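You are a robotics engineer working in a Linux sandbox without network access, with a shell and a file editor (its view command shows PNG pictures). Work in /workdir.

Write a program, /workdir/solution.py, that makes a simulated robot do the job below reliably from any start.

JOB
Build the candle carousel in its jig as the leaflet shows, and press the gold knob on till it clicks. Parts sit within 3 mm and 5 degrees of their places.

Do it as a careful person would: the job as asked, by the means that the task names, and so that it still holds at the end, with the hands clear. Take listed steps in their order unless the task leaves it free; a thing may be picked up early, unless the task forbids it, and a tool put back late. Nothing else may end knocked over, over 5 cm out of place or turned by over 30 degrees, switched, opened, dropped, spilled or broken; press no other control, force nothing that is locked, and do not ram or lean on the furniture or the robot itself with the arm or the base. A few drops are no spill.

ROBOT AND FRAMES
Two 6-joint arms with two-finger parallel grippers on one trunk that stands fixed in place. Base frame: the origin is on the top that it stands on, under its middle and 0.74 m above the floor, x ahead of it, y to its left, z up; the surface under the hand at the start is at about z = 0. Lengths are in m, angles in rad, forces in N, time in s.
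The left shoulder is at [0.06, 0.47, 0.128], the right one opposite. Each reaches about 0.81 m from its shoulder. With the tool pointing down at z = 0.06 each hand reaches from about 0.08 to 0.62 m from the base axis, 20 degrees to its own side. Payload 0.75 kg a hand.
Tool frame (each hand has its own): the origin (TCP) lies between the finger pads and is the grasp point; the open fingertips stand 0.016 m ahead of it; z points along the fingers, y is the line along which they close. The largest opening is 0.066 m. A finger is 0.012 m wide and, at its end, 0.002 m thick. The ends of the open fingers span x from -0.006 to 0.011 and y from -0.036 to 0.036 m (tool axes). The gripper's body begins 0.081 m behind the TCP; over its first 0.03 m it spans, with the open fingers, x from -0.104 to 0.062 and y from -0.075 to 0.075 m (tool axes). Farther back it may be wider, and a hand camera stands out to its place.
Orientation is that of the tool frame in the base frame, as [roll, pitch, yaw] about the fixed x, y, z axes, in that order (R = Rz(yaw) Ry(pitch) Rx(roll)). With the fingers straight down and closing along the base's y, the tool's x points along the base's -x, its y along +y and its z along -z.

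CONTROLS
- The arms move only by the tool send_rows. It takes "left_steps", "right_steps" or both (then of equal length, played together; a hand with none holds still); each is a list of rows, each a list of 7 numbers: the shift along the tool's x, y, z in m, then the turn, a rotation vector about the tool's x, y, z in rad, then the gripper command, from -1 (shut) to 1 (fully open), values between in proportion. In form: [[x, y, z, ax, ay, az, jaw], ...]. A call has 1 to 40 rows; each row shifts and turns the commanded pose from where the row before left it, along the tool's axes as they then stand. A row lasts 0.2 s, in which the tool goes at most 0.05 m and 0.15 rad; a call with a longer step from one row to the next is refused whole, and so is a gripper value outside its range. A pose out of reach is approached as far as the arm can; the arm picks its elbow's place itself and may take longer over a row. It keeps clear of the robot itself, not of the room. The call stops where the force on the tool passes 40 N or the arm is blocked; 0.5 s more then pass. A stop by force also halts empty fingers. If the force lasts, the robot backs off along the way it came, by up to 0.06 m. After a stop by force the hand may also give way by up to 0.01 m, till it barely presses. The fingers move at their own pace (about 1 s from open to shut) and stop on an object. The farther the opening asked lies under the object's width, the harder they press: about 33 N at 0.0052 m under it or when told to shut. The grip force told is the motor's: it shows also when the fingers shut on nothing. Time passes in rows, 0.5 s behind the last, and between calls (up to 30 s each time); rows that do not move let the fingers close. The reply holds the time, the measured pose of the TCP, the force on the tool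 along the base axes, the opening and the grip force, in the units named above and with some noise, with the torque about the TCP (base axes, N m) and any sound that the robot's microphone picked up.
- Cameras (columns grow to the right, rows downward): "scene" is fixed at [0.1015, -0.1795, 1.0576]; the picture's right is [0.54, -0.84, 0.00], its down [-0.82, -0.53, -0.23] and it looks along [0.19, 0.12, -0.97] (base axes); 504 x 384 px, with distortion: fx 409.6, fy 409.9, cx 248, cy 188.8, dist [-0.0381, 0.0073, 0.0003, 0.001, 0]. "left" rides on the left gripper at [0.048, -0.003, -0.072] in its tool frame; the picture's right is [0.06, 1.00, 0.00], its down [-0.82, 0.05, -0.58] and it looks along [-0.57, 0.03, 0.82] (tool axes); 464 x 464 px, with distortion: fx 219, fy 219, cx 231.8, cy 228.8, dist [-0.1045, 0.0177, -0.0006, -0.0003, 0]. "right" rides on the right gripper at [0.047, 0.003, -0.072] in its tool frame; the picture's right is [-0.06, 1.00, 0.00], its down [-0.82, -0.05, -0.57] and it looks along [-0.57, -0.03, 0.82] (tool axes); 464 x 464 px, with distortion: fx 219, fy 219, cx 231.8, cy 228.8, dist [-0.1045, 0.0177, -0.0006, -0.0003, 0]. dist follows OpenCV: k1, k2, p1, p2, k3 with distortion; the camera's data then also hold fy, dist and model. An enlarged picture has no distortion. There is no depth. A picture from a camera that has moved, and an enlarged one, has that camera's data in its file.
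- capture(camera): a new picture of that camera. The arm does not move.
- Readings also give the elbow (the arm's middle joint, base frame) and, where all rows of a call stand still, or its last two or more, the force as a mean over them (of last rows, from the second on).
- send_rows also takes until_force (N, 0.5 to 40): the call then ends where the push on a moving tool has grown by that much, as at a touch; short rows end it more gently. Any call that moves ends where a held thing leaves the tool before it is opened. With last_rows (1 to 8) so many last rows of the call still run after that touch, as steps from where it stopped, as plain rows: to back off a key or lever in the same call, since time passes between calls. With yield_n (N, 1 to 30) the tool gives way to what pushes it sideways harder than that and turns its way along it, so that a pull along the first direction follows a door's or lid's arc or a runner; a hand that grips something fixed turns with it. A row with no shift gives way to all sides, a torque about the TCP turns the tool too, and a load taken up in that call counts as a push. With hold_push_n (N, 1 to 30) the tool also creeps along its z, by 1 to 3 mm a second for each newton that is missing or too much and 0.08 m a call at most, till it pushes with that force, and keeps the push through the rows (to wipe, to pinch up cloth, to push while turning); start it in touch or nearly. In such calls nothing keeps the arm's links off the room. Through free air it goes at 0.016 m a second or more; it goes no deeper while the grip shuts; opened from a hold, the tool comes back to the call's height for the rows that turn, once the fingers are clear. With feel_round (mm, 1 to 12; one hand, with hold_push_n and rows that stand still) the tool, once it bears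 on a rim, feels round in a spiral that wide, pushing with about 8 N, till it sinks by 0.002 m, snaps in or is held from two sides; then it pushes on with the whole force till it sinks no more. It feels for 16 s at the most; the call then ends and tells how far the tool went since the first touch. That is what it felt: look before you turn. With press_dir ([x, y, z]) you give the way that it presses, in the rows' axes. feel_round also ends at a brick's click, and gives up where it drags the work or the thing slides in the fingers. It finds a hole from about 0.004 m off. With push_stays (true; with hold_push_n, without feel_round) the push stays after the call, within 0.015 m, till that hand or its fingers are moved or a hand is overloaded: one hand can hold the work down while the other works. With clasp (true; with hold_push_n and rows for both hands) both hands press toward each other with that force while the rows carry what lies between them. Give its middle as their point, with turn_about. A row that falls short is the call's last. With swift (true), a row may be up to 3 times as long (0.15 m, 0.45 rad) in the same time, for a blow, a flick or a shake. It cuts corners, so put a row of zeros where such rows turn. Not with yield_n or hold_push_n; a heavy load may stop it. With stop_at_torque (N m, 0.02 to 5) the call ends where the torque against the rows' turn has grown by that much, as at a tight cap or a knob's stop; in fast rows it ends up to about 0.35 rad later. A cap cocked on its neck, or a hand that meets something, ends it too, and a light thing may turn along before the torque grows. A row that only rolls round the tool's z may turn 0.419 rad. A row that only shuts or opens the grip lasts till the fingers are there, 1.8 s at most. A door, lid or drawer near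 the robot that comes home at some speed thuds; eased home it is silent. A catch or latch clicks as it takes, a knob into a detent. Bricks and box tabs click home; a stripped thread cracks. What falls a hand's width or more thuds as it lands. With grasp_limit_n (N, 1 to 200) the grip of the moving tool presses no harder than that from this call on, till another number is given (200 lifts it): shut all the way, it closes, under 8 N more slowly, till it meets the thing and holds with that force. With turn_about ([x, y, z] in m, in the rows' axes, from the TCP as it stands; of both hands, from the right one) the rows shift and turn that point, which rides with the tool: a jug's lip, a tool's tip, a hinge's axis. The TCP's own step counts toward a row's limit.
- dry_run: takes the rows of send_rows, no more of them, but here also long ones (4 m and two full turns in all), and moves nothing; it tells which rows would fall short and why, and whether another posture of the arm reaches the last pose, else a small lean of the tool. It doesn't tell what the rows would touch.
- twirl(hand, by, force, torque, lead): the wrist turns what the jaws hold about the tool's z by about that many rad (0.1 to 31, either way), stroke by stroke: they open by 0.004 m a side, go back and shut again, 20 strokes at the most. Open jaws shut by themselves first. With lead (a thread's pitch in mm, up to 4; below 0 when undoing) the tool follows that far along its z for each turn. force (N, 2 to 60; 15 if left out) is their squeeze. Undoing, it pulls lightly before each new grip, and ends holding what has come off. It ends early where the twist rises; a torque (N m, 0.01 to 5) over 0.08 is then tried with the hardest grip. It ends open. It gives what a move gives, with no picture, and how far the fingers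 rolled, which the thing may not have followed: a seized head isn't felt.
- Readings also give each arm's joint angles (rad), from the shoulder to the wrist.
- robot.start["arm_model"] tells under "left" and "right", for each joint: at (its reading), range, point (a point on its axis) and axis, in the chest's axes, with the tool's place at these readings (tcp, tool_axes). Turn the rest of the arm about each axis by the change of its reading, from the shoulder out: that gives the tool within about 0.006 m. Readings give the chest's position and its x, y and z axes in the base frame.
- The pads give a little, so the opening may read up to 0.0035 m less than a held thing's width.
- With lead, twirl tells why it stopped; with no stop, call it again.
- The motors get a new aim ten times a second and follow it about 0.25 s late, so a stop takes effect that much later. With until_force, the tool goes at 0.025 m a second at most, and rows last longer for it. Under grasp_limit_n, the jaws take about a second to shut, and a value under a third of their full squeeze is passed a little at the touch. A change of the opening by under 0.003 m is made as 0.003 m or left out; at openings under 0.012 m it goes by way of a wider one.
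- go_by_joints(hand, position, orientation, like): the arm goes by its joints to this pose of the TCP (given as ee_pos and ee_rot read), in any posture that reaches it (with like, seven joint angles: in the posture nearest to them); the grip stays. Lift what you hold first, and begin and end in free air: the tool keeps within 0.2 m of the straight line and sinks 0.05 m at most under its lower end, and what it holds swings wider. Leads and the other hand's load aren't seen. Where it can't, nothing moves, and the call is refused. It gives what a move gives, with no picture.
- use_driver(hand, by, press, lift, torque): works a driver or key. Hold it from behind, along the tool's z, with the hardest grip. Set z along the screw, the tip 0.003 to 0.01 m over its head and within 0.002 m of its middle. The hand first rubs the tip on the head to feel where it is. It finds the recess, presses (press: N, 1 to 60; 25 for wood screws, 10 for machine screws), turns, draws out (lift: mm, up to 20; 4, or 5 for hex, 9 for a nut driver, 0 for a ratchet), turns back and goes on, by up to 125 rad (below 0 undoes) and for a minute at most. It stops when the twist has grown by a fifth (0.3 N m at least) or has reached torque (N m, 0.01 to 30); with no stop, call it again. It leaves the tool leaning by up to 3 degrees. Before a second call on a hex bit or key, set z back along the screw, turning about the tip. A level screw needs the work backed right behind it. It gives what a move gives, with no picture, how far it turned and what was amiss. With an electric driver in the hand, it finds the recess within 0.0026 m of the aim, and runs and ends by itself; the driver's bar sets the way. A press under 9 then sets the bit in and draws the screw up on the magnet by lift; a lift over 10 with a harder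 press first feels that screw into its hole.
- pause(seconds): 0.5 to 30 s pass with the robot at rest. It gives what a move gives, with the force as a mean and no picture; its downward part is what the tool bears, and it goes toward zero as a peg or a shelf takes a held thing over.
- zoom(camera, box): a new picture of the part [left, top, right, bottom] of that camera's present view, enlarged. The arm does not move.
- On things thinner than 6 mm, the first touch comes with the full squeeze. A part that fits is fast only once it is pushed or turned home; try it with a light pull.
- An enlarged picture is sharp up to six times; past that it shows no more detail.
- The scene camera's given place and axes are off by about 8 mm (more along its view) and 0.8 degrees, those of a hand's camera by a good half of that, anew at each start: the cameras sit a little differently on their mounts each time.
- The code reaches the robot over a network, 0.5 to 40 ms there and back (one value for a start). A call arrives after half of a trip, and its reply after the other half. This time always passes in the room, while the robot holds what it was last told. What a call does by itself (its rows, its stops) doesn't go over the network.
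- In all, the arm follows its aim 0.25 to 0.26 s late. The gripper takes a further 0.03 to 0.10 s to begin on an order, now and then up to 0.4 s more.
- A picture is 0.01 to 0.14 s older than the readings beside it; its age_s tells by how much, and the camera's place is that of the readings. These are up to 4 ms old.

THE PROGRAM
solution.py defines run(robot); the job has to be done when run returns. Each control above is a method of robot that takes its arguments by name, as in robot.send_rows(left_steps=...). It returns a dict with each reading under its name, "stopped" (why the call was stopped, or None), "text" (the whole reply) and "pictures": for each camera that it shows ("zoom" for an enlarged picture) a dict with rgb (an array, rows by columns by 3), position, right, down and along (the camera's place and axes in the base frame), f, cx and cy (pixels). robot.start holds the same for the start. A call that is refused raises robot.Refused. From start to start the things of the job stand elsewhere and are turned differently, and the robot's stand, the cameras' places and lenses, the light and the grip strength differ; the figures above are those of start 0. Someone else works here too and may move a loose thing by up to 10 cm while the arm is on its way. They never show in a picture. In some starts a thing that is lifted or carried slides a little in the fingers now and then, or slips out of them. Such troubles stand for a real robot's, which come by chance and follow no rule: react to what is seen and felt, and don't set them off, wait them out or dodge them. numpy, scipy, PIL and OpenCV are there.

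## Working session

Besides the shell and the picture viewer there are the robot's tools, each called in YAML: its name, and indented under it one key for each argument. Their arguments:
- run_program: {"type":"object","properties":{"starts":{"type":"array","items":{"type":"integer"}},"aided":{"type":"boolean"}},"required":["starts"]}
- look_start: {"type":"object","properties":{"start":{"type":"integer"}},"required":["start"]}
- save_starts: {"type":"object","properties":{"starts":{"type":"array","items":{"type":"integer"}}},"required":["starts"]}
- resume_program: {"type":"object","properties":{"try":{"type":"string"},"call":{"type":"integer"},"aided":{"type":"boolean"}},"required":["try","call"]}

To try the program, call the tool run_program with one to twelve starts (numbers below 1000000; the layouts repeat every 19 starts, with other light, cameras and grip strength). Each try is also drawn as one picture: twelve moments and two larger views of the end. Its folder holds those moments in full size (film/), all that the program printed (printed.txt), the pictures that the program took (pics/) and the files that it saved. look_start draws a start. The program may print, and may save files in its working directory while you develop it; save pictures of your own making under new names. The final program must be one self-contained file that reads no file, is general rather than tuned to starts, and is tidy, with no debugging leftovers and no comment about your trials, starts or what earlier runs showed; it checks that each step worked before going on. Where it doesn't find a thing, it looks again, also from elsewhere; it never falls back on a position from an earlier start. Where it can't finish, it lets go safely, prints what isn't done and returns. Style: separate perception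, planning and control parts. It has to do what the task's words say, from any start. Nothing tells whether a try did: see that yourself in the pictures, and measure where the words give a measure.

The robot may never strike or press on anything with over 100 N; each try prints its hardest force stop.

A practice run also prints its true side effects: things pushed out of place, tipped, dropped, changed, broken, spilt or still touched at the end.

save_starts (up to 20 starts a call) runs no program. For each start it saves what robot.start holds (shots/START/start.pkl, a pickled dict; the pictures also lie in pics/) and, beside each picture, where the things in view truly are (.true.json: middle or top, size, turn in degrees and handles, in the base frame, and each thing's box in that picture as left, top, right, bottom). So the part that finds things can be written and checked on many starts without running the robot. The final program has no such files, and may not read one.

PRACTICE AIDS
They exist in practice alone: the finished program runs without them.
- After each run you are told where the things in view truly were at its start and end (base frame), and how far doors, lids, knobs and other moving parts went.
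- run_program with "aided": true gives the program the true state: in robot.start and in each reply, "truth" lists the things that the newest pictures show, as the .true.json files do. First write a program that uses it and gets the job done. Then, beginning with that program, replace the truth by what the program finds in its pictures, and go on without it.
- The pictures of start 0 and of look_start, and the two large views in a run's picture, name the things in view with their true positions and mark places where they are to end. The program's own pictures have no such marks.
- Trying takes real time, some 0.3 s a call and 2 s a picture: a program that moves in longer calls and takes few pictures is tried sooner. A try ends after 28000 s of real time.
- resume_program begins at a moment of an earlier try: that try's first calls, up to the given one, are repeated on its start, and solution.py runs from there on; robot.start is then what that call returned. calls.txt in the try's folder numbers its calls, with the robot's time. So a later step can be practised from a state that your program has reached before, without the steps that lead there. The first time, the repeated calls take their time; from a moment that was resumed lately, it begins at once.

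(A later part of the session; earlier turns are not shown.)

```bash
cd /workdir; cat src/a_head.py src/b_geom.py src/d_vision.py
```

```text
"""Builds the candle carousel in its jig with two arms.

Geometry    rigid transforms, solids and the shapes of the kit
Perception  fits those shapes to the edges in the camera pictures
Planning    arm kinematics, clearances, grasps and paths
Control     moves the soft arms and learns how they differ from their readings
Assembly    the steps of the leaflet, each one checked before the next
"""
import itertools

import cv2
import numpy as np
from scipy.spatial import ConvexHull
from scipy.spatial.transform import Rotation

MM = 1e-3
DEG = np.pi / 180
UP = np.array([0.0, 0.0, 1.0])
# ======================================================================================
# Geometry
# ======================================================================================

def frame(rot=None, pos=(0, 0, 0)):
    out = np.eye(4)
    if rot is not None:
        out[:3, :3] = rot
    out[:3, 3] = pos
    return out


def inverse(pose):
    return frame(pose[:3, :3].T, -pose[:3, :3].T @ pose[:3, 3])


def apply(pose, points):
    return np.asarray(points) @ pose[:3, :3].T + pose[:3, 3]


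def turn(vector):
    return Rotation.from_rotvec(vector).as_matrix()


def turn_vector(rot):
    return Rotation.from_matrix(rot).as_rotvec()


def about(axis, angle):
    """Rotation matrices about coordinate axis 0, 1 or 2, for one angle or an array."""
    angle = np.asarray(angle, float)
    out = np.zeros(angle.shape + (3, 3))
    i, j = (axis + 1) % 3, (axis + 2) % 3
    out[..., axis, axis] = 1
    out[..., i, i] = out[..., j, j] = np.cos(angle)
    out[..., j, i] = np.sin(angle)
    out[..., i, j] = -np.sin(angle)
    return out


def norm(vector):
    return np.linalg.norm(vector, axis=-1)


def unit(vector):
    return vector / np.maximum(norm(vector), 1e-12)[..., None]


def wrap(angle, period=2 * np.pi):
    return (angle + period / 2) % period - period / 2


def standing(x, y, z=0.0, yaw=0.0):
    return frame(about(2, yaw), (x, y, z))


def shifted(pose, shift):
    return frame(pose[:3, :3], pose[:3, 3] + shift)


def nudged(pose, twist):
    """The pose shifted and turned about its own origin, both along the outer axes."""
    return frame(turn(twist[3:]) @ pose[:3, :3], pose[:3, 3] + twist[:3])


def twist_between(start, end):
    return np.r_[end[:3, 3] - start[:3, 3], turn_vector(end[:3, :3] @ start[:3, :3].T)]


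def yaw_of(pose):
    return np.arctan2(pose[1, 0], pose[0, 0])


def lean_of(pose):
    return np.arccos(np.clip(pose[2, 2], -1, 1))


def swing(start, end):
    """The smallest rotation that takes one unit vector to another."""
    axis = np.cross(start, end)
    return turn(unit(axis) * np.arctan2(norm(axis), start @ end))


# How each surface looks: log brightness, red against green, red and green against blue.
PAINTS = {"table": (0.0, 0.22, 0.42), "wood": (-0.1, 0.24, 0.55), "walnut": (-0.6, 0.33, 0.45),
          "green": (-0.7, -0.45, 0.0), "gold": (-0.3, 0.33, 1.5), "red": (-0.9, 1.2, 0.5),
          "white": (0.1, 0.05, 0.05), "black": (-1.7, 0.05, 0.05), "hole": (-2.0, -0.2, 0.1),
          "steel": (-0.1, 0.03, 0.03), "hand": (-2.0, 0.1, 0.1)}
PAINT = {name: index for index, name in enumerate(PAINTS)}


class Lathe:
    """A solid of revolution about a vertical axis. The profile rows are radius and height
    in mm; they run outward along the underside, up, and inward over the top. A third entry
    names the paint from there on."""

    def __init__(self, profile, at=(0, 0), traced=True):
        self.at = np.array([at[0], at[1], 0.0]) * MM
        self.rz = np.array([row[:2] for row in profile], float) * MM
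        names = itertools.accumulate((row[2:] for row in profile[:-1]), lambda old, new: new or old)
        self.paint = np.array([PAINT[name[0]] for name in names])
        self.step = np.diff(self.rz, axis=0)
        self.normal = unit(self.step[:, ::-1] * (1, -1))
        self.traced = traced

    def edges(self, eye, spacing):
        """Points and tangents along the outline and the creases, as seen from the eye."""
        eye = eye - self.at
        reach, bearing = np.hypot(eye[0], eye[1]), np.arctan2(eye[1], eye[0])
        rz, tangent_rz, angle, around = [], [], [], []
        for k, (step, (nr, nz)) in enumerate(zip(self.step, self.normal)):
            r, z = self.rz[k]
            if abs(nr * r - nz * (eye[2] - z)) < abs(nr) * reach:
                side = np.arccos((nr * r - nz * (eye[2] - z)) / (nr * reach))
                count = int(norm(step) / spacing + 0.8)
                along = self.rz[k] + np.outer((np.arange(count) + 0.5) / max(count, 1), step)
                rz.append(np.vstack([along, along]))
                angle.append(np.repeat([side, -side], count))
                tangent_rz.append(np.tile(step, (2 * count, 1)))
                around.append(np.zeros(2 * count))
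            r, z = self.rz[k + 1]
            if r < 0.4 * MM:
                continue
            pair = self.normal[k:k + 2]
            count = max(8, int(2 * np.pi * r / spacing))
            ring = (np.arange(count) + 0.5) * 2 * np.pi / count
            facing = np.outer(pair[:, 0], reach * np.cos(ring) - r) + pair[:, 1:] * (eye[2] - z) > 0
            sharp = len(pair) == 1 or pair[0] @ pair[1] < 0.6 or self.paint[k] != self.paint[k + 1]
            ring = ring[facing.any(0) if sharp else facing[0] != facing[1]]
            rz.append(np.tile((r, z), (len(ring), 1)))
            angle.append(ring)
            tangent_rz.append(np.zeros((len(ring), 2)))
            around.append(np.ones(len(ring)))
        rz, tangent_rz, around = np.vstack(rz), np.vstack(tangent_rz), np.concatenate(around)
        angle = np.concatenate(angle) + bearing
        c, s = np.cos(angle), np.sin(angle)
        points = np.c_[rz[:, 0] * c, rz[:, 0] * s, rz[:, 1]] + self.at
        tangents = np.c_[tangent_rz[:, 0] * c - around * s, tangent_rz[:, 0] * s + around * c, tangent_rz[:, 1]]
        return points, unit(tangents)

    def cast(self, eye, rays):
        """Distance along each unit ray to the solid, and the paint met there."""
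        depth, paint = np.full(len(rays), np.inf), np.zeros(len(rays), int)
        eye = eye - self.at
        flat = np.maximum(norm(rays[:, :2]), 1e-9)
        near = np.abs(eye[0] * rays[:, 1] - eye[1] * rays[:, 0]) / flat < self.rz[:, 0].max() + 1e-5
        if near.any():
            d = rays[near]
            dz = np.where(np.abs(d[:, 2:]) < 1e-4, 1e-4, d[:, 2:])
            t0, dt = (self.rz[:-1, 1] - eye[2]) / dz, self.step[:, 1] / dz
            dd, de = flat[near, None] ** 2, d[:, :2] @ eye[:2, None]
            r0, dr = self.rz[:-1, 0], self.step[:, 0]
            a = dd * dt * dt - dr * dr
            b = (dd * t0 + de) * dt - r0 * dr
            c = (dd * t0 + 2 * de) * t0 + eye[:2] @ eye[:2] - r0 * r0
            root = np.sqrt(np.maximum(b * b - a * c, 0))
            a = np.where(np.abs(a) < 1e-18, 1e-18, a)
            best = np.full(t0.shape, np.inf)
            for u in ((-b - root) / a, (-b + root) / a):
                t = t0 + u * dt
                best = np.where((root > 0) & (u >= 0) & (u <= 1) & (t > 0) & (t < best), t, best)
            depth[near], paint[near] = best.min(1), self.paint[best.argmin(1)]
        return depth, paint


class Block:
    """The convex solid spanned by corners given in mm."""

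    def __init__(self, corners, paint, traced=True):
        self.corners = np.array(corners, float) * MM
        hull = ConvexHull(self.corners)
        self.planes = np.unique(hull.equations.round(7), axis=0)
        self.paint, self.traced = PAINT[paint], traced
        self.ribs = []
        for i, (face, others) in enumerate(zip(hull.simplices, hull.neighbors)):
            for k, j in enumerate(others):
                if i < j and hull.equations[i, :3] @ hull.equations[j, :3] < 0.9999:
                    self.ribs.append((*self.corners[np.delete(face, k)], hull.equations[[i, j]]))

    def edges(self, eye, spacing):
        points, tangents = [np.zeros((0, 3))], [np.zeros((0, 3))]
        for start, end, planes in self.ribs:
            facing = planes[:, :3] @ eye + planes[:, 3] > 0
            if facing[0] != facing[1] or (facing[0] and planes[0, :3] @ planes[1, :3] < 0.6):
                count = int(norm(end - start) / spacing + 0.5)
                points.append(start + np.outer((np.arange(count) + 0.5) / max(count, 1), end - start))
                tangents.append(np.tile(unit(end - start), (count, 1)))
        return np.vstack(points), np.vstack(tangents)

    def cast(self, eye, rays):
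        slope = rays @ self.planes[:, :3].T
        t = -(self.planes[:, :3] @ eye + self.planes[:, 3]) / np.where(np.abs(slope) < 1e-12, 1e-12, slope)
        enter = np.where(slope < 0, t, -np.inf).max(1)
        leave = np.where(slope >= 0, t, np.inf).min(1)
        return np.where((enter < leave) & (enter > 0), enter, np.inf), np.full(len(rays), self.paint)


def box(x, y, z, paint, traced=True):
    return Block(list(itertools.product(x, y, z)), paint, traced)


def spot(at, radius, height, paint):
    """A round mark on a level face: a hole or the head of a screw."""
    return Lathe([(radius, height, paint), (radius, height + 0.02), (0, height + 0.02)], at)
# ======================================================================================
# Perception
# ======================================================================================

SHADE = 0.35    # weight of brightness against colour
LOOKS = np.array(list(PAINTS.values())) * (SHADE, 1, 1)


class Body:
    """Solids with a pose. The doubt (six standard deviations, shift and turn along the axes
    of `doubt_axes`) is how far a fit may move it; a body without doubt stays put."""

    def __init__(self, solids, pose, doubt=None, traced=True, doubt_axes=None):
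        self.solids, self.pose, self.traced = solids, pose, traced
        self.doubt, self.doubt_axes = doubt, doubt_axes
        self.support, self.spread = 0.0, None


def doubt(shift, turning):
    return np.r_[np.broadcast_to(shift, 3) * MM, np.broadcast_to(turning, 3) * DEG]


class View:
    """One picture. Its lens is a body, which several views from one place can share."""

    def __init__(self, picture, lens, riders=()):
        self.lens, self.riders = lens, list(riders)
        self.rgb = np.asarray(picture["rgb"], np.float32)
        self.size = np.array(self.rgb.shape[1::-1])
        self.focal = np.array([picture["f"], picture.get("fy", picture["f"])], float)
        self.centre = np.array([picture["cx"], picture["cy"]], float)
        self.dist = np.asarray(picture.get("dist", np.zeros(5)), float)
        self.cache = {}

    def project(self, points):
        """Pixels and depths of points of the room."""
        local = apply(inverse(self.lens.pose), points)
        depth = local[..., 2]
        xy = np.clip(local[..., :2] / np.maximum(depth, 1e-4)[..., None], -2, 2)
        return self.distort(xy) * self.focal + self.centre, depth

    def distort(self, xy):
        k1, k2, p1, p2, _ = self.dist
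        x, y = xy[..., 0], xy[..., 1]
        r2 = x * x + y * y
        gain = 1 + k1 * r2 + k2 * r2 * r2
        return np.stack([x * gain + 2 * p1 * x * y + p2 * (r2 + 2 * x * x),
                         y * gain + 2 * p2 * x * y + p1 * (r2 + 2 * y * y)], -1)

    def rays(self, pixels):
        seen = (np.asarray(pixels, float) - self.centre) / self.focal
        xy = seen.copy()
        for _ in range(8 if self.dist.any() else 0):
            xy += seen - self.distort(xy)
        return unit(np.concatenate([xy, np.ones_like(xy[..., :1])], -1)) @ self.lens.pose[:3, :3].T

    @property
    def eye(self):
        return self.lens.pose[:3, 3]

    def on_level(self, pixels, height):
        """Where the pixels' rays meet a level plane."""
        rays = self.rays(pixels)
        return self.eye + rays * ((height - self.eye[2]) / np.minimum(rays[..., 2:], -1e-3))

    def inside(self, pixels, margin=0):
        return ((pixels >= margin) & (pixels <= self.size - 1 - margin)).all(-1)

    def looks(self, blur=0.8):
        """The picture in the terms of LOOKS, in which exposure and colour cast only add a constant."""
        if blur not in self.cache:
            log = np.log(cv2.GaussianBlur(self.rgb, (0, 0), blur) + 8)
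            r, g, b = log[..., 0], log[..., 1], log[..., 2]
            self.cache[blur] = np.dstack([SHADE * (r + g) / 2, r - g, (r + g) / 2 - b]).astype(np.float32)
        return self.cache[blur]


def sample(image, pixels):
    pixels = pixels.astype(np.float32)
    return cv2.remap(image, pixels[..., 0], pixels[..., 1], cv2.INTER_LINEAR, borderMode=cv2.BORDER_REPLICATE)


def cast(bodies, eye, rays):
    """Depth, paint and body index of what each ray meets first; the table if nothing."""
    depth = np.where(rays[:, 2] < 0, (eye[2] + 2 * MM) / np.maximum(-rays[:, 2], 1e-6), np.inf)
    paint, owner = np.zeros(len(rays), int), np.full(len(rays), -1)
    for index, body in enumerate(bodies):
        local_eye, local_rays = apply(inverse(body.pose), eye), rays @ body.pose[:3, :3]
        for solid in body.solids:
            d, p = solid.cast(local_eye, local_rays)
            nearer = d < depth
            depth[nearer], paint[nearer], owner[nearer] = d[nearer], p[nearer], index
    return depth, paint, owner


class Trace:
    """The visible edges of one body in one view, and the change of colour expected across them."""

    def __init__(self, view, body, scene, pitch=5.0):
        self.view, self.body = view, body
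        eye = apply(inverse(body.pose), view.eye)
        spacing = pitch * max(norm(eye), 0.08) / view.focal[0]
        pieces = [solid.edges(eye, spacing) for solid in body.solids if solid.traced]
        self.points, self.tangents = (np.vstack(part) for part in zip(*pieces))
        self.update()
        self.keep(view.inside(self.pixels, 3) & (self.depth > 0.02))
        scene = [other for other in scene if other is not body] + [body] + view.riders
        offset = apply(body.pose, self.points) - view.eye
        self.keep(cast(scene, view.eye, unit(offset))[0] > norm(offset) - 0.3 * MM)
        count = len(self.points)
        sides = np.vstack([self.pixels + side * self.normals for side in (-2.0, -0.5, 0.5, 2.0)])
        _, paint, owner = cast(scene, view.eye, view.rays(sides))
        paint, owner = paint.reshape(4, count), owner.reshape(4, count)
        self.change = unit(LOOKS[paint[3]] - LOOKS[paint[0]])
        self.plain = norm(LOOKS[paint[3]] - LOOKS[paint[0]]) < 0.17
        self.paints = paint[[0, 3]].T
        own = scene.index(body)
        self.keep((paint[0] == paint[1]) & (paint[2] == paint[3]) & (owner == own).any(0))

    def keep(self, chosen):
        for name, value in vars(self).items():
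            if isinstance(value, np.ndarray):
                setattr(self, name, value[chosen])

    def update(self):
        points = apply(self.body.pose, self.points)
        self.pixels, self.depth = self.view.project(points)
        along = self.view.project(points + 1e-4 * self.tangents @ self.body.pose[:3, :3].T)[0] - self.pixels
        self.normals = unit(along)[:, ::-1] * (1, -1)

    def response(self, slope):
        """How strongly slopes of the looks (edge, place, 3) agree with the expected change."""
        return np.where(self.plain[:, None], np.abs(slope[..., 0]), np.einsum("nsc,nc->ns", slope, self.change))

    def search(self, reach):
        """Finds each edge in the picture within reach pixels along its normal."""
        self.update()
        coarse = 2 if reach > 9 else 1
        steps = np.arange(-reach - coarse, reach + 1.01 * coarse, 0.5 * coarse)
        line = self.pixels[:, None] + steps[:, None] * self.normals[:, None]
        along = 1.2 * coarse * (self.normals[:, ::-1] * (1, -1))[:, None]
        looks = sum(sample(self.view.looks(0.8 * coarse), line + side * along) for side in (-1, 0, 1)) / 3
        strength = self.response(looks[:, 3:-1] - looks[:, 1:-3])
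        steps = steps[2:-2]
        peak = (strength >= np.roll(strength, 1, 1)) & (strength >= np.roll(strength, -1, 1))
        peak[:, [0, -1]] = False
        liking = np.where(peak, np.maximum(strength, 0) * np.exp(-(steps / reach) ** 2), 0)
        best = liking.argmax(1)
        rows = np.arange(len(best))
        strength = strength[rows, best] * (liking[rows, best] > 0)
        self.found = self.pixels + steps[best, None] * self.normals
        self.found += self.centre_on_edge()[:, None] * self.normals
        self.weight = np.clip(strength / np.where(self.plain, 0.02, 0.05) - 0.3, 0, 1) * self.view.inside(self.found, 2)
        self.weight *= np.where(self.plain, 0.3 / coarse ** 3, 1.0)

    def centre_on_edge(self):
        """The offset from the found places to where the colour is halfway across the edge."""
        steps = np.arange(-2.5, 2.51, 0.5)
        line = self.found[:, None] + steps[:, None] * self.normals[:, None]
        along = 1.2 * (self.normals[:, ::-1] * (1, -1))[:, None]
        colour = sum(sample(self.view.rgb, line + side * along) for side in (-1, 0, 1))
        across = unit(colour[:, -3] - colour[:, 2])
        rise = np.maximum(np.einsum("nsc,nc->ns", np.diff(colour, axis=1), across), 0) ** 2
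        middles = steps[1:] - 0.25
        rise *= np.exp(-(middles / 2.2) ** 4)
        return rise @ middles / (rise.sum(1) + 1e-6)

    def misses(self):
        """Distance in pixels from each edge to where it was found, and its slope per metre."""
        points = apply(self.body.pose, self.points)
        pixels = self.view.project(points)[0]
        slopes = [((self.view.project(points + 1e-5 * axis)[0] - pixels) * self.normals).sum(1) for axis in np.eye(3)]
        return ((self.found - pixels) * self.normals).sum(1), np.stack(slopes, 1) / 1e-5, points

    def agreement(self, shifts, blur):
        """For each shift in pixels, the share of the edges that the picture bears out."""
        key = ("slopes", blur)
        if key not in self.view.cache:
            looks = self.view.looks(blur)
            slopes = [cv2.Sobel(looks, cv2.CV_32F, dx, 1 - dx, scale=(blur + 0.6) / 8) for dx in (1, 0)]
            self.view.cache[key] = np.pad(np.dstack(slopes), ((1, 1), (1, 1), (0, 0)))
        index = np.rint(self.pixels[:, None] + shifts).astype(int) + 1
        slopes = self.view.cache[key][np.clip(index[..., 1], 0, self.view.size[1] + 1),
                                      np.clip(index[..., 0], 0, self.view.size[0] + 1)]
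        nx, ny = self.normals.T[:, :, None, None].astype(np.float32)
        across = self.response(slopes[..., :3] * nx + slopes[..., 3:] * ny)
        along = np.abs(self.response(slopes[..., 3:] * nx - slopes[..., :3] * ny))
        floor = np.where(self.plain, 0.008, 0.03)[:, None]
        merit = np.clip((across - along) / (np.abs(across) + along + floor), -0.3, 1)
        weight = np.where(self.plain, 0.5, 1.0)
        return weight @ merit / max(weight.sum(), 1)


def slide(view, body, scene, reach):
    """The shift in pixels, up to reach, at which the body's edges fit best, and how well."""
    trace = Trace(view, body, scene, pitch=7.0)
    if len(trace.points) < 8:
        return np.zeros(2), 0.0
    trace.keep(np.linspace(0, len(trace.points) - 1, min(len(trace.points), 160)).astype(int))
    best, step = np.zeros(2), max(1.0, reach / 14)
    while True:
        span = np.arange(-np.ceil(reach / step), np.ceil(reach / step) + 0.1) * step
        shifts = best + np.stack(np.meshgrid(span, span), -1).reshape(-1, 2)
        score = trace.agreement(shifts, max(1.0, round(step * 0.7)))
        best = shifts[score.argmax()]
        if step <= 1:
            return best, score.max()
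        reach, step = 1.5 * step, max(1.0, step / 3)


def aim_lens(view, body, scene, angle):
    """Turns the lens by up to the angle so that a known body's edges fit the picture."""
    shift, score = slide(view, body, scene, angle * view.focal[0])
    middle = np.clip(view.project(body.pose[:3, 3])[0], 0.25 * view.size, 0.75 * view.size)
    rot = swing(view.rays(middle + shift), view.rays(middle))
    view.lens.pose = frame(rot @ view.lens.pose[:3, :3], view.eye)
    return score


def fit(views, scene, reaches=(6, 4, 2.5, 2), expected=None):
    """Moves all doubtful bodies and lenses till the edges lie on those in the pictures.
    Sets each body's support (share of its edges found) and spread (covariance of its pose)."""
    lenses = list({id(view.lens): view.lens for view in views}.values())
    free = [body for body in lenses + list(scene) if body.doubt is not None]
    slot = {id(body): slice(6 * i, 6 * i + 6) for i, body in enumerate(free)}
    priors = []
    for body in free:
        axes = np.kron(np.eye(2), np.eye(3) if body.doubt_axes is None else body.doubt_axes)
        priors.append(((expected or {}).get(body, body.pose), axes @ np.diag(body.doubt ** -2.0) @ axes.T))
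    for reach in reaches:
        traces = [Trace(view, body, scene) for view in views for body in scene
                  if body.traced and (body.doubt is not None or view.lens.doubt is not None)]
        traces = [trace for trace in traces if len(trace.points)]
        for trace in traces:
            trace.search(reach)
        for scale in (reach / 1.5, reach / 2.5, max(reach / 4, 0.6)):
            stiffness, pull = np.zeros((6 * len(free),) * 2), np.zeros(6 * len(free))
            for body, (pose, information) in zip(free, priors):
                stiffness[slot[id(body)], slot[id(body)]] += information
                pull[slot[id(body)]] += information @ twist_between(body.pose, pose)
            for trace in traces:
                miss, slope, points = trace.misses()
                weight = trace.weight / (1 + (miss / scale) ** 2) ** 2
                rows = np.zeros((len(miss), len(pull)))
                for body, sign in ((trace.body, 1), (trace.view.lens, -1)):
                    if body.doubt is not None:
                        rows[:, slot[id(body)]] = sign * np.c_[slope, np.cross(points - body.pose[:3, 3], slope)]
                stiffness += rows.T @ (rows * weight[:, None]) / np.clip(scale, 0.7, 3) ** 2
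                pull += rows.T @ (miss * weight) / np.clip(scale, 0.7, 3) ** 2
            spread = np.linalg.inv(stiffness)
            for body in free:
                body.pose = nudged(body.pose, (spread @ pull)[slot[id(body)]])
                body.spread = spread[slot[id(body)], slot[id(body)]]
    for body in lenses + list(scene):
        own = [trace for trace in traces if body in (trace.body, trace.view.lens)]
        hits = sum(t.weight @ (np.abs(t.misses()[0]) < 1.2) for t in own)
        body.support = hits / (sum(np.where(t.plain, 0.3, 1).sum() for t in own) + 3)
    return traces
```

```bash
cd /workdir; cat dev/tools.py dev/kin0.py dev/t3.py dev/t4.py dev/t5.py dev/t6.py dev/t9.py dev/mont.py; cat solution.py
```

```text
import pickle,sys,os,glob,time,json
G={}
def load(*names):
    fs=sorted(glob.glob('/workdir/src/*.py'))
    for f in fs:
        if not names or os.path.basename(f)[0] in names: exec(compile(open(f).read(),f,'exec'),G)
    return G
import numpy as np,cv2
np.set_printoptions(precision=2,suppress=True,linewidth=200)
def camT(p):
    M=np.eye(4);R=np.c_[p['right'],p['down'],p['along']];u,_,v=np.linalg.svd(R);M[:3,:3]=u@v;M[:3,3]=p['position'];return M
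def overlay(view,traces,sc=2,found=True):
    im=cv2.resize(view.rgb.astype(np.uint8)[...,::-1],None,fx=sc,fy=sc,interpolation=cv2.INTER_CUBIC).copy()
    for t in traces:
        if t.view is not view: continue
        t.update()
        ok=(np.abs(t.misses()[0])<1.2)&(t.weight>.1) if hasattr(t,'found') and found else np.ones(len(t.pixels),bool)
        for p,o,pl in zip(t.pixels,ok,t.plain):
            cv2.circle(im,tuple(int(x) for x in ((p+.5)*sc-.5)*16),int(16*max(1,sc*.6)),((255,255,0) if pl else (255,0,0)) if o else (255,0,255),-1,cv2.LINE_AA,4)
    return im
def mont(ims,cols,out='/workdir/out/m.png'):
    H=max(i.shape[0] for i in ims);W=max(i.shape[1] for i in ims)
    ims=[np.pad(i,((0,H-i.shape[0]),(0,W-i.shape[1]),(0,0))) for i in ims]
    while len(ims)%cols: ims.append(ims[0]*0)
    cv2.imwrite(out,np.vstack([np.hstack(ims[r:r+cols]) for r in range(0,len(ims),cols)]))
def logpics(run):
    return [e for e in pickle.load(open(f'/workdir/runs/{run}/log.pkl','rb')) if e['tag']=='pic']
def runpic(run,n):
    f=glob.glob(f'/workdir/runs/{run}/pics/{n}*.png')[0]
    p={k:(np.array(v) if isinstance(v,list) else v) for k,v in json.load(open(f[:-4]+'.json')).items()}
    p['rgb']=cv2.imread(f)[...,::-1].copy();return p
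def adjust(groups,make,P,keys,reaches=(4,3,2,2,2),sig=1.0):
    """groups: list of (views,scene,[bodies using the shape]); refines P[keys] jointly with poses"""
    from scipy.spatial import cKDTree
    g=G
    for reach in reaches:
        A=np.eye(len(keys))/sig**2;b=np.zeros(len(keys))
        sol=make(P); per=[make({**P,k:P[k]+1e-3}) for k in keys]
        for views,scene,bodies in groups:
            for bd in bodies: bd.solids=sol
            trs=g['fit'](views,scene,(reach,))
            free=list({id(v.lens):v.lens for v in views}.values())+list(scene); free=[f for f in free if f.doubt is not None]
            n=6*len(free); H=np.zeros((n+len(keys),)*2); h=np.zeros(n+len(keys))
            for i,f in enumerate(free): H[6*i:6*i+6,6*i:6*i+6]=np.diag(f.doubt**-2.)
            for t in trs:
                miss,slope,pts=t.misses(); w=t.weight/(1+(miss/(reach/2.5))**2)**2
                J=np.zeros((len(miss),len(h)))
                for f,sg in((t.body,1),(t.view.lens,-1)):
                    if f in free: i=free.index(f);J[:,6*i:6*i+6]=sg*np.c_[slope,np.cross(pts-f.pose[:3,3],slope)]
                if t.body in bodies:
                    eye=g['apply'](g['inverse'](t.body.pose),t.view.eye); sp=5*max(np.linalg.norm(eye),.08)/t.view.focal[0]
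                    E=lambda S:np.vstack([s.edges(eye,sp)[0] for s in S if s.traced])
                    p0=E(sol); p0=p0[cKDTree(p0).query(t.points)[1]]
                    for j,S in enumerate(per):
                        p1=E(S); d=p1[cKDTree(p1).query(p0)[1]]-p0; d[np.linalg.norm(d,axis=1)>2e-5]=0
                        J[:,n+j]=((d@t.body.pose[:3,:3].T)*slope).sum(1)/1e-3
                H+=J.T@(J*w[:,None]);h+=J.T@(w*miss)
            K=np.linalg.solve(H[:n,:n],H[:n,n:]).T
            A+=H[n:,n:]-K@H[:n,n:]; b+=h[n:]-K@h[:n]
        d=np.linalg.solve(A,b)
        for k,x in zip(keys,d): P[k]+=x
    sd=np.sqrt(np.diag(np.linalg.inv(A)))
    print(' '.join(f'{k}={P[k]:.2f}({s:.2f})' for k,s in zip(keys,sd)))
    for views,scene,bodies in groups:
        for bd in bodies: bd.solids=make(P)
import numpy as np, pickle
from scipy.spatial.transform import Rotation as Ro
def Rx(a): c,s=np.cos(a),np.sin(a); return np.array([[1,0,0],[0,c,-s],[0,s,c]])
def Ry(a): c,s=np.cos(a),np.sin(a); return np.array([[c,0,s],[0,1,0],[-s,0,c]])
def Rz(a): c,s=np.cos(a),np.sin(a); return np.array([[c,-s,0],[s,c,0],[0,0,1]])
R0=np.array([[0,0,1],[0,1,0],[-1,0,0.]])
L1=np.hypot(.3,.05955);A0=np.arctan2(.3,.05955);L2=.3;L3=.1997
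SH={'left':np.array([.06,.47,.128]),'right':np.array([.06,-.47,.128])}
SG={'left':np.array([-1,1,1,-1,1,-1]),'right':np.ones(6)}
def T(R,p): M=np.eye(4);M[:3,:3]=R;M[:3,3]=p;return M
def fk(h,q):
    H=Rz(q[0]); e=SH[h]+H@Ry(q[1]-A0)@[L1,0,0]; F=H@Ry(q[1]+q[2]-np.pi/2); w=e+F[:,0]*L2
    R=F@Rx(q[3])@Ry(q[4])@Rx(q[5])@R0
    return T(R,w+R[:,2]*L3)
def ik(h,M):
    w=M[:3,3]-M[:3,2]*L3-SH[h]; q0=np.arctan2(w[1],w[0]); r=np.hypot(w[0],w[1]); d=np.linalg.norm(w)
    if d>L1+L2-1e-4: return None
    a=np.arctan2(w[2],r)+np.arccos((L1*L1+d*d-L2*L2)/(2*L1*d))
    b=np.arctan2(w[2]-L1*np.sin(a),r-L1*np.cos(a))
    q1=A0-a;q2=np.pi/2-b-q1
    W=(Rz(q0)@Ry(-b)).T@M[:3,:3]@R0.T
    return np.array([q0,q1,q2,np.arctan2(W[1,0],-W[2,0]),np.arccos(W[0,0]),np.arctan2(W[0,1],W[0,2])])
def pose(r,h): return T(Ro.from_euler('xyz',r[h+'_ee_rot']).as_matrix(),r[h+'_ee_pos'])
def qread(r,h): return np.array(r[h+'_joint angles'])[[0,1,3,4,5,6]]*SG[h]
def tool(p,head,tilt,roll=0):
    return T(Rz(np.radians(head))@Ry(np.radians(90-tilt))@Rx(np.radians(roll))@R0,p)
def step(A,B,g):
    D=np.linalg.inv(A)@B
    return [*D[:3,3],*Ro.from_matrix(D[:3,:3]).as_rotvec(),g]
class Arm:
    def __init__(s,robot,h,log):
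        s.r=robot;s.h=h;s.log=log;s.last=robot.start;s.C=pose(robot.start,h);s.q=ik(h,s.C);s.g=1
    def rec(s,r,tag):
        s.last=r; s.log.append(dict(tag=tag,h=s.h,qc=s.q.copy(),r={k:v for k,v in r.items() if k!='pictures'}))
        if r['stopped']: print('STOP',r['stopped'])
        return r
    def sync(s,M):
        r=s.r.go_by_joints(hand=s.h,position=list(M[:3,3]),orientation=list(Ro.from_matrix(M[:3,:3]).as_euler('xyz')))
        s.C=M;s.q=ik(s.h,M);return s.rec(r,'sync')
    def goq(s,q,n=None,hold=0,tag='',**k):
        if n is None:
            B=fk(s.h,q); n=int(max(np.abs(q-s.q).max()/.06,np.linalg.norm(B[:3,3]-s.C[:3,3])/.025))+1
        rows=[];q0=s.q
        for i in range(n):
            B=fk(s.h,q0+(q-q0)*(i+1)/n);rows.append([float(x) for x in step(s.C,B,s.g)]);s.C=B
        rows+=[[0]*6+[s.g]]*hold
        s.q=q.copy()
        for i in range(0,len(rows),40): r=s.r.send_rows(**{s.h+'_steps':rows[i:i+40]},**k)
        return s.rec(r,tag)
    def go(s,M,**k): return s.goq(ik(s.h,M),**k)
    def pic(s,box=None,cam=None):
        cam=cam or s.h
        r=s.r.zoom(camera=cam,box=box) if box else s.r.capture(camera=cam)
        p=list(r['pictures'].values())[0]
        s.log.append(dict(tag='pic',h=cam,qc=s.q.copy(),r=s.last,pic=p,box=box)); return p
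def camT(p): return T(np.c_[p['right'],p['down'],p['along']],p['position'])
def proj(p,X):
    d=np.array(X)-p['position']; z=d@p['along']
    x,y=d@p['right']/z,d@p['down']/z
    k=p.get('dist',[0,0]); r2=x*x+y*y; s=1+k[0]*r2+k[1]*r2*r2
    return p['f']*x*s+p['cx'],p.get('fy',p['f'])*y*s+p['cy'],z
def boxat(p,X,half):
    u,v,z=proj(p,X);H,W=p['rgb'].shape[:2]
    h=min(max(half/z*p['f'],H/12),H/2-1);w=h*W/H
    u=np.clip(u,w,W-w);v=np.clip(v,h,H-h)
    return [int(u-w),int(v-h),int(u+w),int(v+h)]
from tools import *
globals().update(load('a','b','d'))
def base(P):
    top,cx,cy,hy=P['top'],P['cup'],P['cup'],P['hole']
    s=[box((-85,85),(-85,85),(P['bot'],top),'green')]
    for x in(-cx,cx):
        for y in(-cy,cy):
            s.append(Lathe([(P['dr'],top,'gold'),(P['dr'],P['dz']),(P['co'],P['dz']),(P['co'],P['cz']),(P['ci'],P['cz']),(P['ci'],P['cf']),(0,P['cf'])],(x,y)))
    s+=[spot((0,y),P['hr'],top,'hole') for y in(-hy,hy)]
    s.append(Lathe([(P['wr'],top,'gold'),(P['wr'],P['wz']),(P['pr'],P['wz']),(P['pr'],P['pz']-1.5),(P['pr']-1.5,P['pz']),(0,P['pz'])]))
    s.append(box((-97,97),(-97,97),(0,P['bot']),'walnut',False))
    for a,b in(((-30,30),(86,97)),((-30,30),(-97,-86)),((86,97),(-30,30)),((-97,-86),(-30,30))): s.append(box(a,b,(4,12),'walnut',False))
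    return s
P=dict(top=20,bot=3,cup=62,hole=70,dr=16,dz=21.5,co=10.5,cz=34,ci=8.3,cf=21.5,hr=5,wr=11,wz=23,pr=3.5,pz=44)
if __name__=='__main__':
    pics=logpics('006_start18')
    gs=[]
    for p in [runpic('003_start0','003'),runpic('004_start11','013'),runpic('003_start0','006')]+[pics[i]['pic'] for i in range(22,46,2)]:
        b=Body(base(P),standing(.33,-.13)); v=View(p,Body([],camT(p),doubt(10,3)))
        if p['f']>1000: aim_lens(v,b,[b],2*DEG)
        tr=fit([v],[b],(40,30,20,12,8,6,4,3) if p['f']<1000 else (12,8,6,4,3)); print(round(b.support,2),twist_between(camT(p),v.lens.pose)/doubt(1,1))
        if b.support>.4: gs.append(([v],[b],[b]))
    adjust(gs,base,P,[k for k in P if k!='top'],(5,4,3,3,2,2,2))
    ims=[]
    for vs,sc,_ in gs:
        tr=fit(vs,sc,(2,2)); print(round(sc[0].support,2),end=' '); ims.append(overlay(vs[0],tr,1.5))
    mont([ims[i] for i in(0,1,2,3,5,-1)],3)
from t3 import *
import kin0
from scipy.optimize import least_squares
P.update(top=22,bot=4,cup=62,hole=70,dr=16,dz=23.5,co=10.4,cz=36.3,ci=7.6,cf=24,hr=5.1,wr=11.1,wz=26.2,pr=3.8,pz=44.5)
S=base(P)
pics=logpics('006_start18')
D=[]
for i,e in enumerate(pics[:50]):
    p=e['pic']
    if p['f']>500: continue
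    b=Body(S,standing(.33,-.13)); v=View(p,Body([],camT(p),doubt(10,3)))
    tr=fit([v],[b],(40,30,20,12,8,6,4,3,2,2))
    M=kin0.pose(e['r'],'right'); 
    D.append((i,camT(p),v.lens.pose,M,e['qc'],kin0.qread(e['r'],'right'),b.support))
pickle.dump(D,open('/tmp/D.pkl','wb'))
from t3 import *
import kin0
from scipy.optimize import least_squares
D=pickle.load(open('/tmp/D.pkl','rb'))
Ms=np.array([inverse(d[3])@d[1] for d in D]); print('mount sd',Ms[:,:3,3].std(0)*1e3,Ms[:,:3,:3].std(0).max()*1e3)
Mn=Ms.mean(0);u,_,v=np.linalg.svd(Mn[:3,:3]);Mn[:3,:3]=u@v
Q=[kin0.ik('right',d[1]@inverse(Mn)) for d in D]
def grav(q):
    a=kin0.A0-q[1];b=np.pi/2-q[1]-q[2];M=kin0.fk('right',q);hd=np.array([np.cos(q[0]),np.sin(q[0]),0])
    F=kin0.Rz(q[0])@kin0.Ry(-b);z=M[:3,2];t=np.cross(z,[0,0,-1.])
    t3=.6*.09*t; t2=t3@np.cross([0,0,1],hd)+ (.6*.3+.7*.17)*np.cos(b); t1=t2+(1.3*.306+.8*.2)*np.cos(a)
    return np.array([0,t1,t2,t3@F[:,0],t3@(F@kin0.Rx(q[3]))[:,1],0])*9.81
def res(x,g):
    r=[]
    for d,q in zip(D,Q):
        M=kin0.fk('right',q+x[:6]+g*x[12:18]*grav(q))@Mn@nudged(np.eye(4),x[6:12])
        r.append(twist_between(M,d[2])/doubt(1,.1*3))
    return np.r_[np.ravel(r),x[:6]/.05*.3,x[6:12]/doubt(3,.3)*.3,x[12:]/.01*.3]
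for g in(0,1):
    s=least_squares(res,np.zeros(18),args=(g,),loss='soft_l1'); print(s.x[:6]/DEG,s.x[6:12]/doubt(1,1),s.x[12:]*1e3)
    r=s.fun[:-18].reshape(-1,6)*[1,1,1,.3,.3,.3]; print(r.std(0))
for d,x,q in zip(D,r,Q): print(d[0],x,round(d[6],2),q,(q-d[4])*1e3//1)
print('quantisation')
for d,q in list(zip(D,Q))[:12]:
    u=2*np.pi/4096
    print(q[:3]/u, kin0.ik('right',d[3])[:3]/u, d[5][:3]/u, (inverse(d[3])@d[1])[:3,3]*1e3)
Q0=Q
for name,Q in (('cam',Q0),('ee',[kin0.ik('right',d[3]) for d in D]),('joints',[d[5] for d in D])):
    s=least_squares(res,np.zeros(18),args=(1,),loss='soft_l1'); r=s.fun[:-18].reshape(-1,6)*[1,1,1,.3,.3,.3]; print(name,r[:21].std(0))
from t3 import *
import kin0
def finger(F,sg):
    return [Block([(x,sg*y,F['tz']) for x in(F['xa'],F['xb']) for y in(F['y0'],F['y0']+F['th'])]+[(x,sg*y,-12) for x in(F['xc'],F['xd']) for y in(F['yi'],F['yo'])],'hand'),
            Block([(x,sg*y,-12) for x in(F['xc'],F['xd']) for y in(F['yi'],F['yo'])]+[(x,sg*y,-50) for x in(-27,27) for y in(2,27)],'hand',False)]
F=dict(tz=16,xa=-4,xb=6,y0=0,th=1,xc=-15,xd=15,yi=1,yo=13)
gs=[];ims=[]
def make(w): return lambda F:[Block(b.corners/MM+(0,sg*w/2,0),'hand',b.traced) for sg in(1,-1) for b in finger(F,sg)]
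for i in range(19):
    s=pickle.load(open(f'../shots/{i}/start.pkl','rb'))
    for h in('left','right'):
        p=s['pictures'][h]; M=kin0.pose(s,h)
        b=Body(make(66)(F),M); v=View(p,Body([],camT(p),doubt(3,.3)))
        fit([v],[b],(20,12,8,6,4)); gs.append(([v],[b],[b],inverse(M)@camT(p)))
adjust([g[:3] for g in gs],make(66),F,['xa','xc','xd','th','yo','yi'],(6,4,3,3,2,2),sig=3)
E=[];N=[]
for vs,sc,_,n in gs:
    tr=fit(vs,sc,(2,)); ims.append(overlay(vs[0],tr,2)[300:700]); m=inverse(sc[0].pose)@vs[0].lens.pose; E.append(np.r_[twist_between(n,m)/doubt(1,1),sc[0].support]);N.append(n[:3,3]*1e3)
E=np.array(E);print(E.mean(0),E.std(0));print(np.array(N)[:8])
mont(ims[:4],2)
from t3 import *
def prof(rows,P,pre):
    out=[]
    for i,r in enumerate(rows):
        out.append(tuple(P[x] if isinstance(x,str) else x for x in r[:2])+tuple(r[2:]))
    return out
SN=dict(f=10.5,z1=8,r2=12.2,r3=12.5,r4=11.6,r5=9,s=10,s0=27,s1=30.5,h0=8.3,h1=9.5,h2=9.2,h3=7.5,b=10,b0=42,b1=44.5,c=7)
def snow(P): return [Lathe(prof([(0,0,'white'),('f',0),('f','z1'),('r2',14),('r3',18),('r4',22),('r5','s0','red'),('s','s0'),('s','s1'),('h0','s1','white'),('h1',35),('h2',38),('h3','b0','black'),('b','b0'),('b','b1'),('c','b1'),('c',55),(P['c']-1,56),(0,56)],P,''))]
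KN=dict(r=10,z1=13,n=4.5,z2=17,o1=7,o2=7.7,o3=6.5,t=1)
def knob(P): return [Lathe(prof([(0,0,'gold'),('r',0),('r','z1'),('n','z2'),('o1',21),('o2',24),('o3',28),('t',36),(0,36)],P,''))]
CA=dict(r=7.3,z1=53,t=3,z2=62)
def candle(P): return [Lathe(prof([(0,0,'red'),('r',0),('r','z1'),('t','z2'),(0,'z2')],P,''))]
FA=dict(r=15,c=1.2,h=2.6)
def fan(P): return [Lathe(prof([(0,0,'red'),('r',0),('r',26-P['c']),(P['r']-P['c'],26),('h',26,'hole'),(0,26)],P,'')),Lathe([(15,10,'wood'),(80,10),(80,12),(15,14)],traced=False)]
TT=dict(d=6,ro=13.7,ri=11,rz=11,rr=30,hr=8,hz=22,h2=27,s=4,sz=138,p=2.5)
def table(P): return [Lathe(prof([(0,0,'wood'),(47,0),(47,'d'),('hr','d'),('hr','hz'),('s','h2'),('s','sz'),('p','sz','gold'),('p',175.5),(P['p']-1.5,177),(0,177)],P,''))]+[Lathe(prof([('ro','d','wood'),('ro','rz'),('ri','rz'),('ri','d')],P,''),P['rr']*np.array([np.cos(a),np.sin(a)])) for a in np.radians([0,120,240])]
PI=dict(pr=4.7,z0=12,f=11,z1=20,n=8,z2=26,b=11,z3=36,n2=8,z4=48,m1=9,m2=9.6,m3=9.3,n3=8,z5=124,h=11,z6=131,z7=139,tr=4.4)
def pillar(P): return [Lathe(prof([(0,0,'wood'),('pr',0),('pr','z0'),('f','z0'),('f','z1'),('n','z2'),('b','z3'),('n2','z4'),('m1',70),('m2',95),('m3',115),('n3','z5'),('h','z6'),('h','z7'),('tr','z7'),('tr',150),(P['tr']-1,151),(0,151)],P,''))]
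pics=[e['pic'] for e in logpics('007_start11')]
sc=lambda n:runpic('004_start11',n)
def run(make,P,items,keys=None,out='m'):
    gs=[]
    for p,pose,extra in items:
        b=Body(make(P),pose); v=View(p,Body([],camT(p),doubt(10,3) if p['position'][1]<.7 else doubt(4,.7)))
        scene=[b]+extra
        s=aim_lens(v,b,scene,(8 if p['position'][1]<.7 else 1.5)*DEG)
        fit([v],scene,(20,14,9,6,4)); print(round(s,2),round(b.support,2),end=' | '); gs.append(([v],scene,[b]))
    adjust(gs,make,P,keys or list(P),(8,6,5,4,3,3,2,2,2),sig=.7)
    ims=[]
    for vs,s,_ in gs:
        tr=fit(vs,s,(2,)); im=overlay(vs[0],tr,1.5); px=tr[0].pixels*1.5; a=np.maximum(px.min(0)-40,0).astype(int); c=(px.max(0)+40).astype(int); ims.append(im[a[1]:c[1],a[0]:c[0]])
    return ims
if __name__=='__main__':
    ims=run(snow,SN,[(sc('002'),standing(.254,.272),[]),(pics[8],standing(.467,-.1),[]),(pics[21],standing(.254,.272),[])])
    ims+=run(knob,KN,[(pics[6],standing(.474,-.167),[])])
    rack=lambda:Body([box((-17,17),(-200,30),(0,20),'walnut')],standing(.46,-.272),traced=False)
    ims+=run(candle,CA,[(pics[10],standing(.46,-.272,.005),[rack()]),(sc('004'),standing(.46,-.327,.005),[rack()])])
    ims+=run(fan,FA,[(pics[i],standing(.24,-.344),[]) for i in(12,15)]+[(sc('011'),standing(.24,-.344),[])])
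    for y in(0,30,60,90):
        b=Body(table(TT),standing(.252,.064,0,(y-67)*DEG)); v=View(pics[17],Body([],camT(pics[17]),doubt(10,3))); print(y,aim_lens(v,b,[b],8*DEG))
    ims+=run(table,TT,[(p,standing(.252,.064,0,(90-67)*DEG),[]) for p in(pics[17],sc('001'),sc('011'))])
    rack=lambda:Body([box((-17,17),(-24,90),(0,18),'walnut')],standing(.385,.027),traced=False)
    ims+=run(pillar,PI,[(p,standing(.385,y,.006),[rack()]) for p,y in((pics[19],.027),(sc('008'),.093),(sc('008'),.027),(sc('004'),.093))])
    H=max(i.shape[0] for i in ims)
    row=lambda L:np.hstack([np.pad(i,((0,H-i.shape[0]),(0,4),(0,0))) for i in L])
    mont([row(ims[:8]),row(ims[8:])],1)
import sys,cv2,numpy as np
# usage: mont.py out cols scale files...
out,cols,sc=sys.argv[1],int(sys.argv[2]),float(sys.argv[3])
ims=[cv2.imread(f) for f in sys.argv[4:]]
ims=[cv2.resize(i,None,fx=sc,fy=sc,interpolation=cv2.INTER_AREA if sc<1 else cv2.INTER_CUBIC) for i in ims]
for i,f in zip(ims,sys.argv[4:]): cv2.putText(i,f.split('/')[-1][:-4],(3,14),0,0.45,(0,255,255),1)
H=max(i.shape[0] for i in ims);W=max(i.shape[1] for i in ims)
ims=[np.pad(i,((0,H-i.shape[0]),(0,W-i.shape[1]),(0,0))) for i in ims]
while len(ims)%cols: ims.append(ims[0]*0)
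cv2.imwrite(out,np.vstack([np.hstack(ims[r:r+cols]) for r in range(0,len(ims),cols)]))
import sys; sys.path.insert(0,'/workdir/dev')
from kin0 import *
def run(robot):
    log=[]
    L=Arm(robot,'left',log);R=Arm(robot,'right',log)
    L.sync(tool([.33,.12,.26],-50,20)); R.sync(tool([.38,-.36,.27],10,10))
    rng=np.random.default_rng(0)
    R.go(tool([.33,-.13,.12],50,25),hold=2)
    q0=R.q.copy(); s=np.array([.5,1,-1,.5,.5,.5])
    R.goq(q0-.03*s,n=2);R.goq(q0,n=4)
    for i in range(1,25): R.goq(q0+i*.001*s,n=1,tag='ramp')
    for i in range(24,-25,-1): R.goq(q0+i*.001*s,n=1,tag='ramp')
    band=np.array([4,10,8.5,4,4,4])*1e-3
    def seq(qs,tag):
        rows=[]
        for q in qs:
            B=fk(R.h,q);rows.append([float(x) for x in step(R.C,B,R.g)]);R.C=B
        R.q=qs[-1];R.rec(robot.send_rows(right_steps=rows),tag)
    for name,amps,rep in [('d1',[2,1.8,1.6,1.4,1.2,1.1,1,.9,.8,.6],1),('d2',[1.5,1.4,1.3,1.2,1.1,1.,.9,.8],2),('d3',[3,2.7,2.4,2.2,2,1.8,1.6,1.5,1.4,1.3,1.2,1.1,1,.9,.8,.7],1)]:
        for k in range(10):
            q=q0+rng.normal(size=6)*.008
            seq([q+band*np.sign(s)*a*(-1)**j for j,a in enumerate(amps) for _ in range(rep)]+[q],name)
    for name,n in (('fast',2),('slow',8)):
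      for k in range(10):
        q=q0+rng.normal(size=6)*.008
        seq([q-.03*s]*3+[q-.03*s*(1-(j+1)/n) for j in range(n)],name)
    pickle.dump(log,open('log.pkl','wb'))
```

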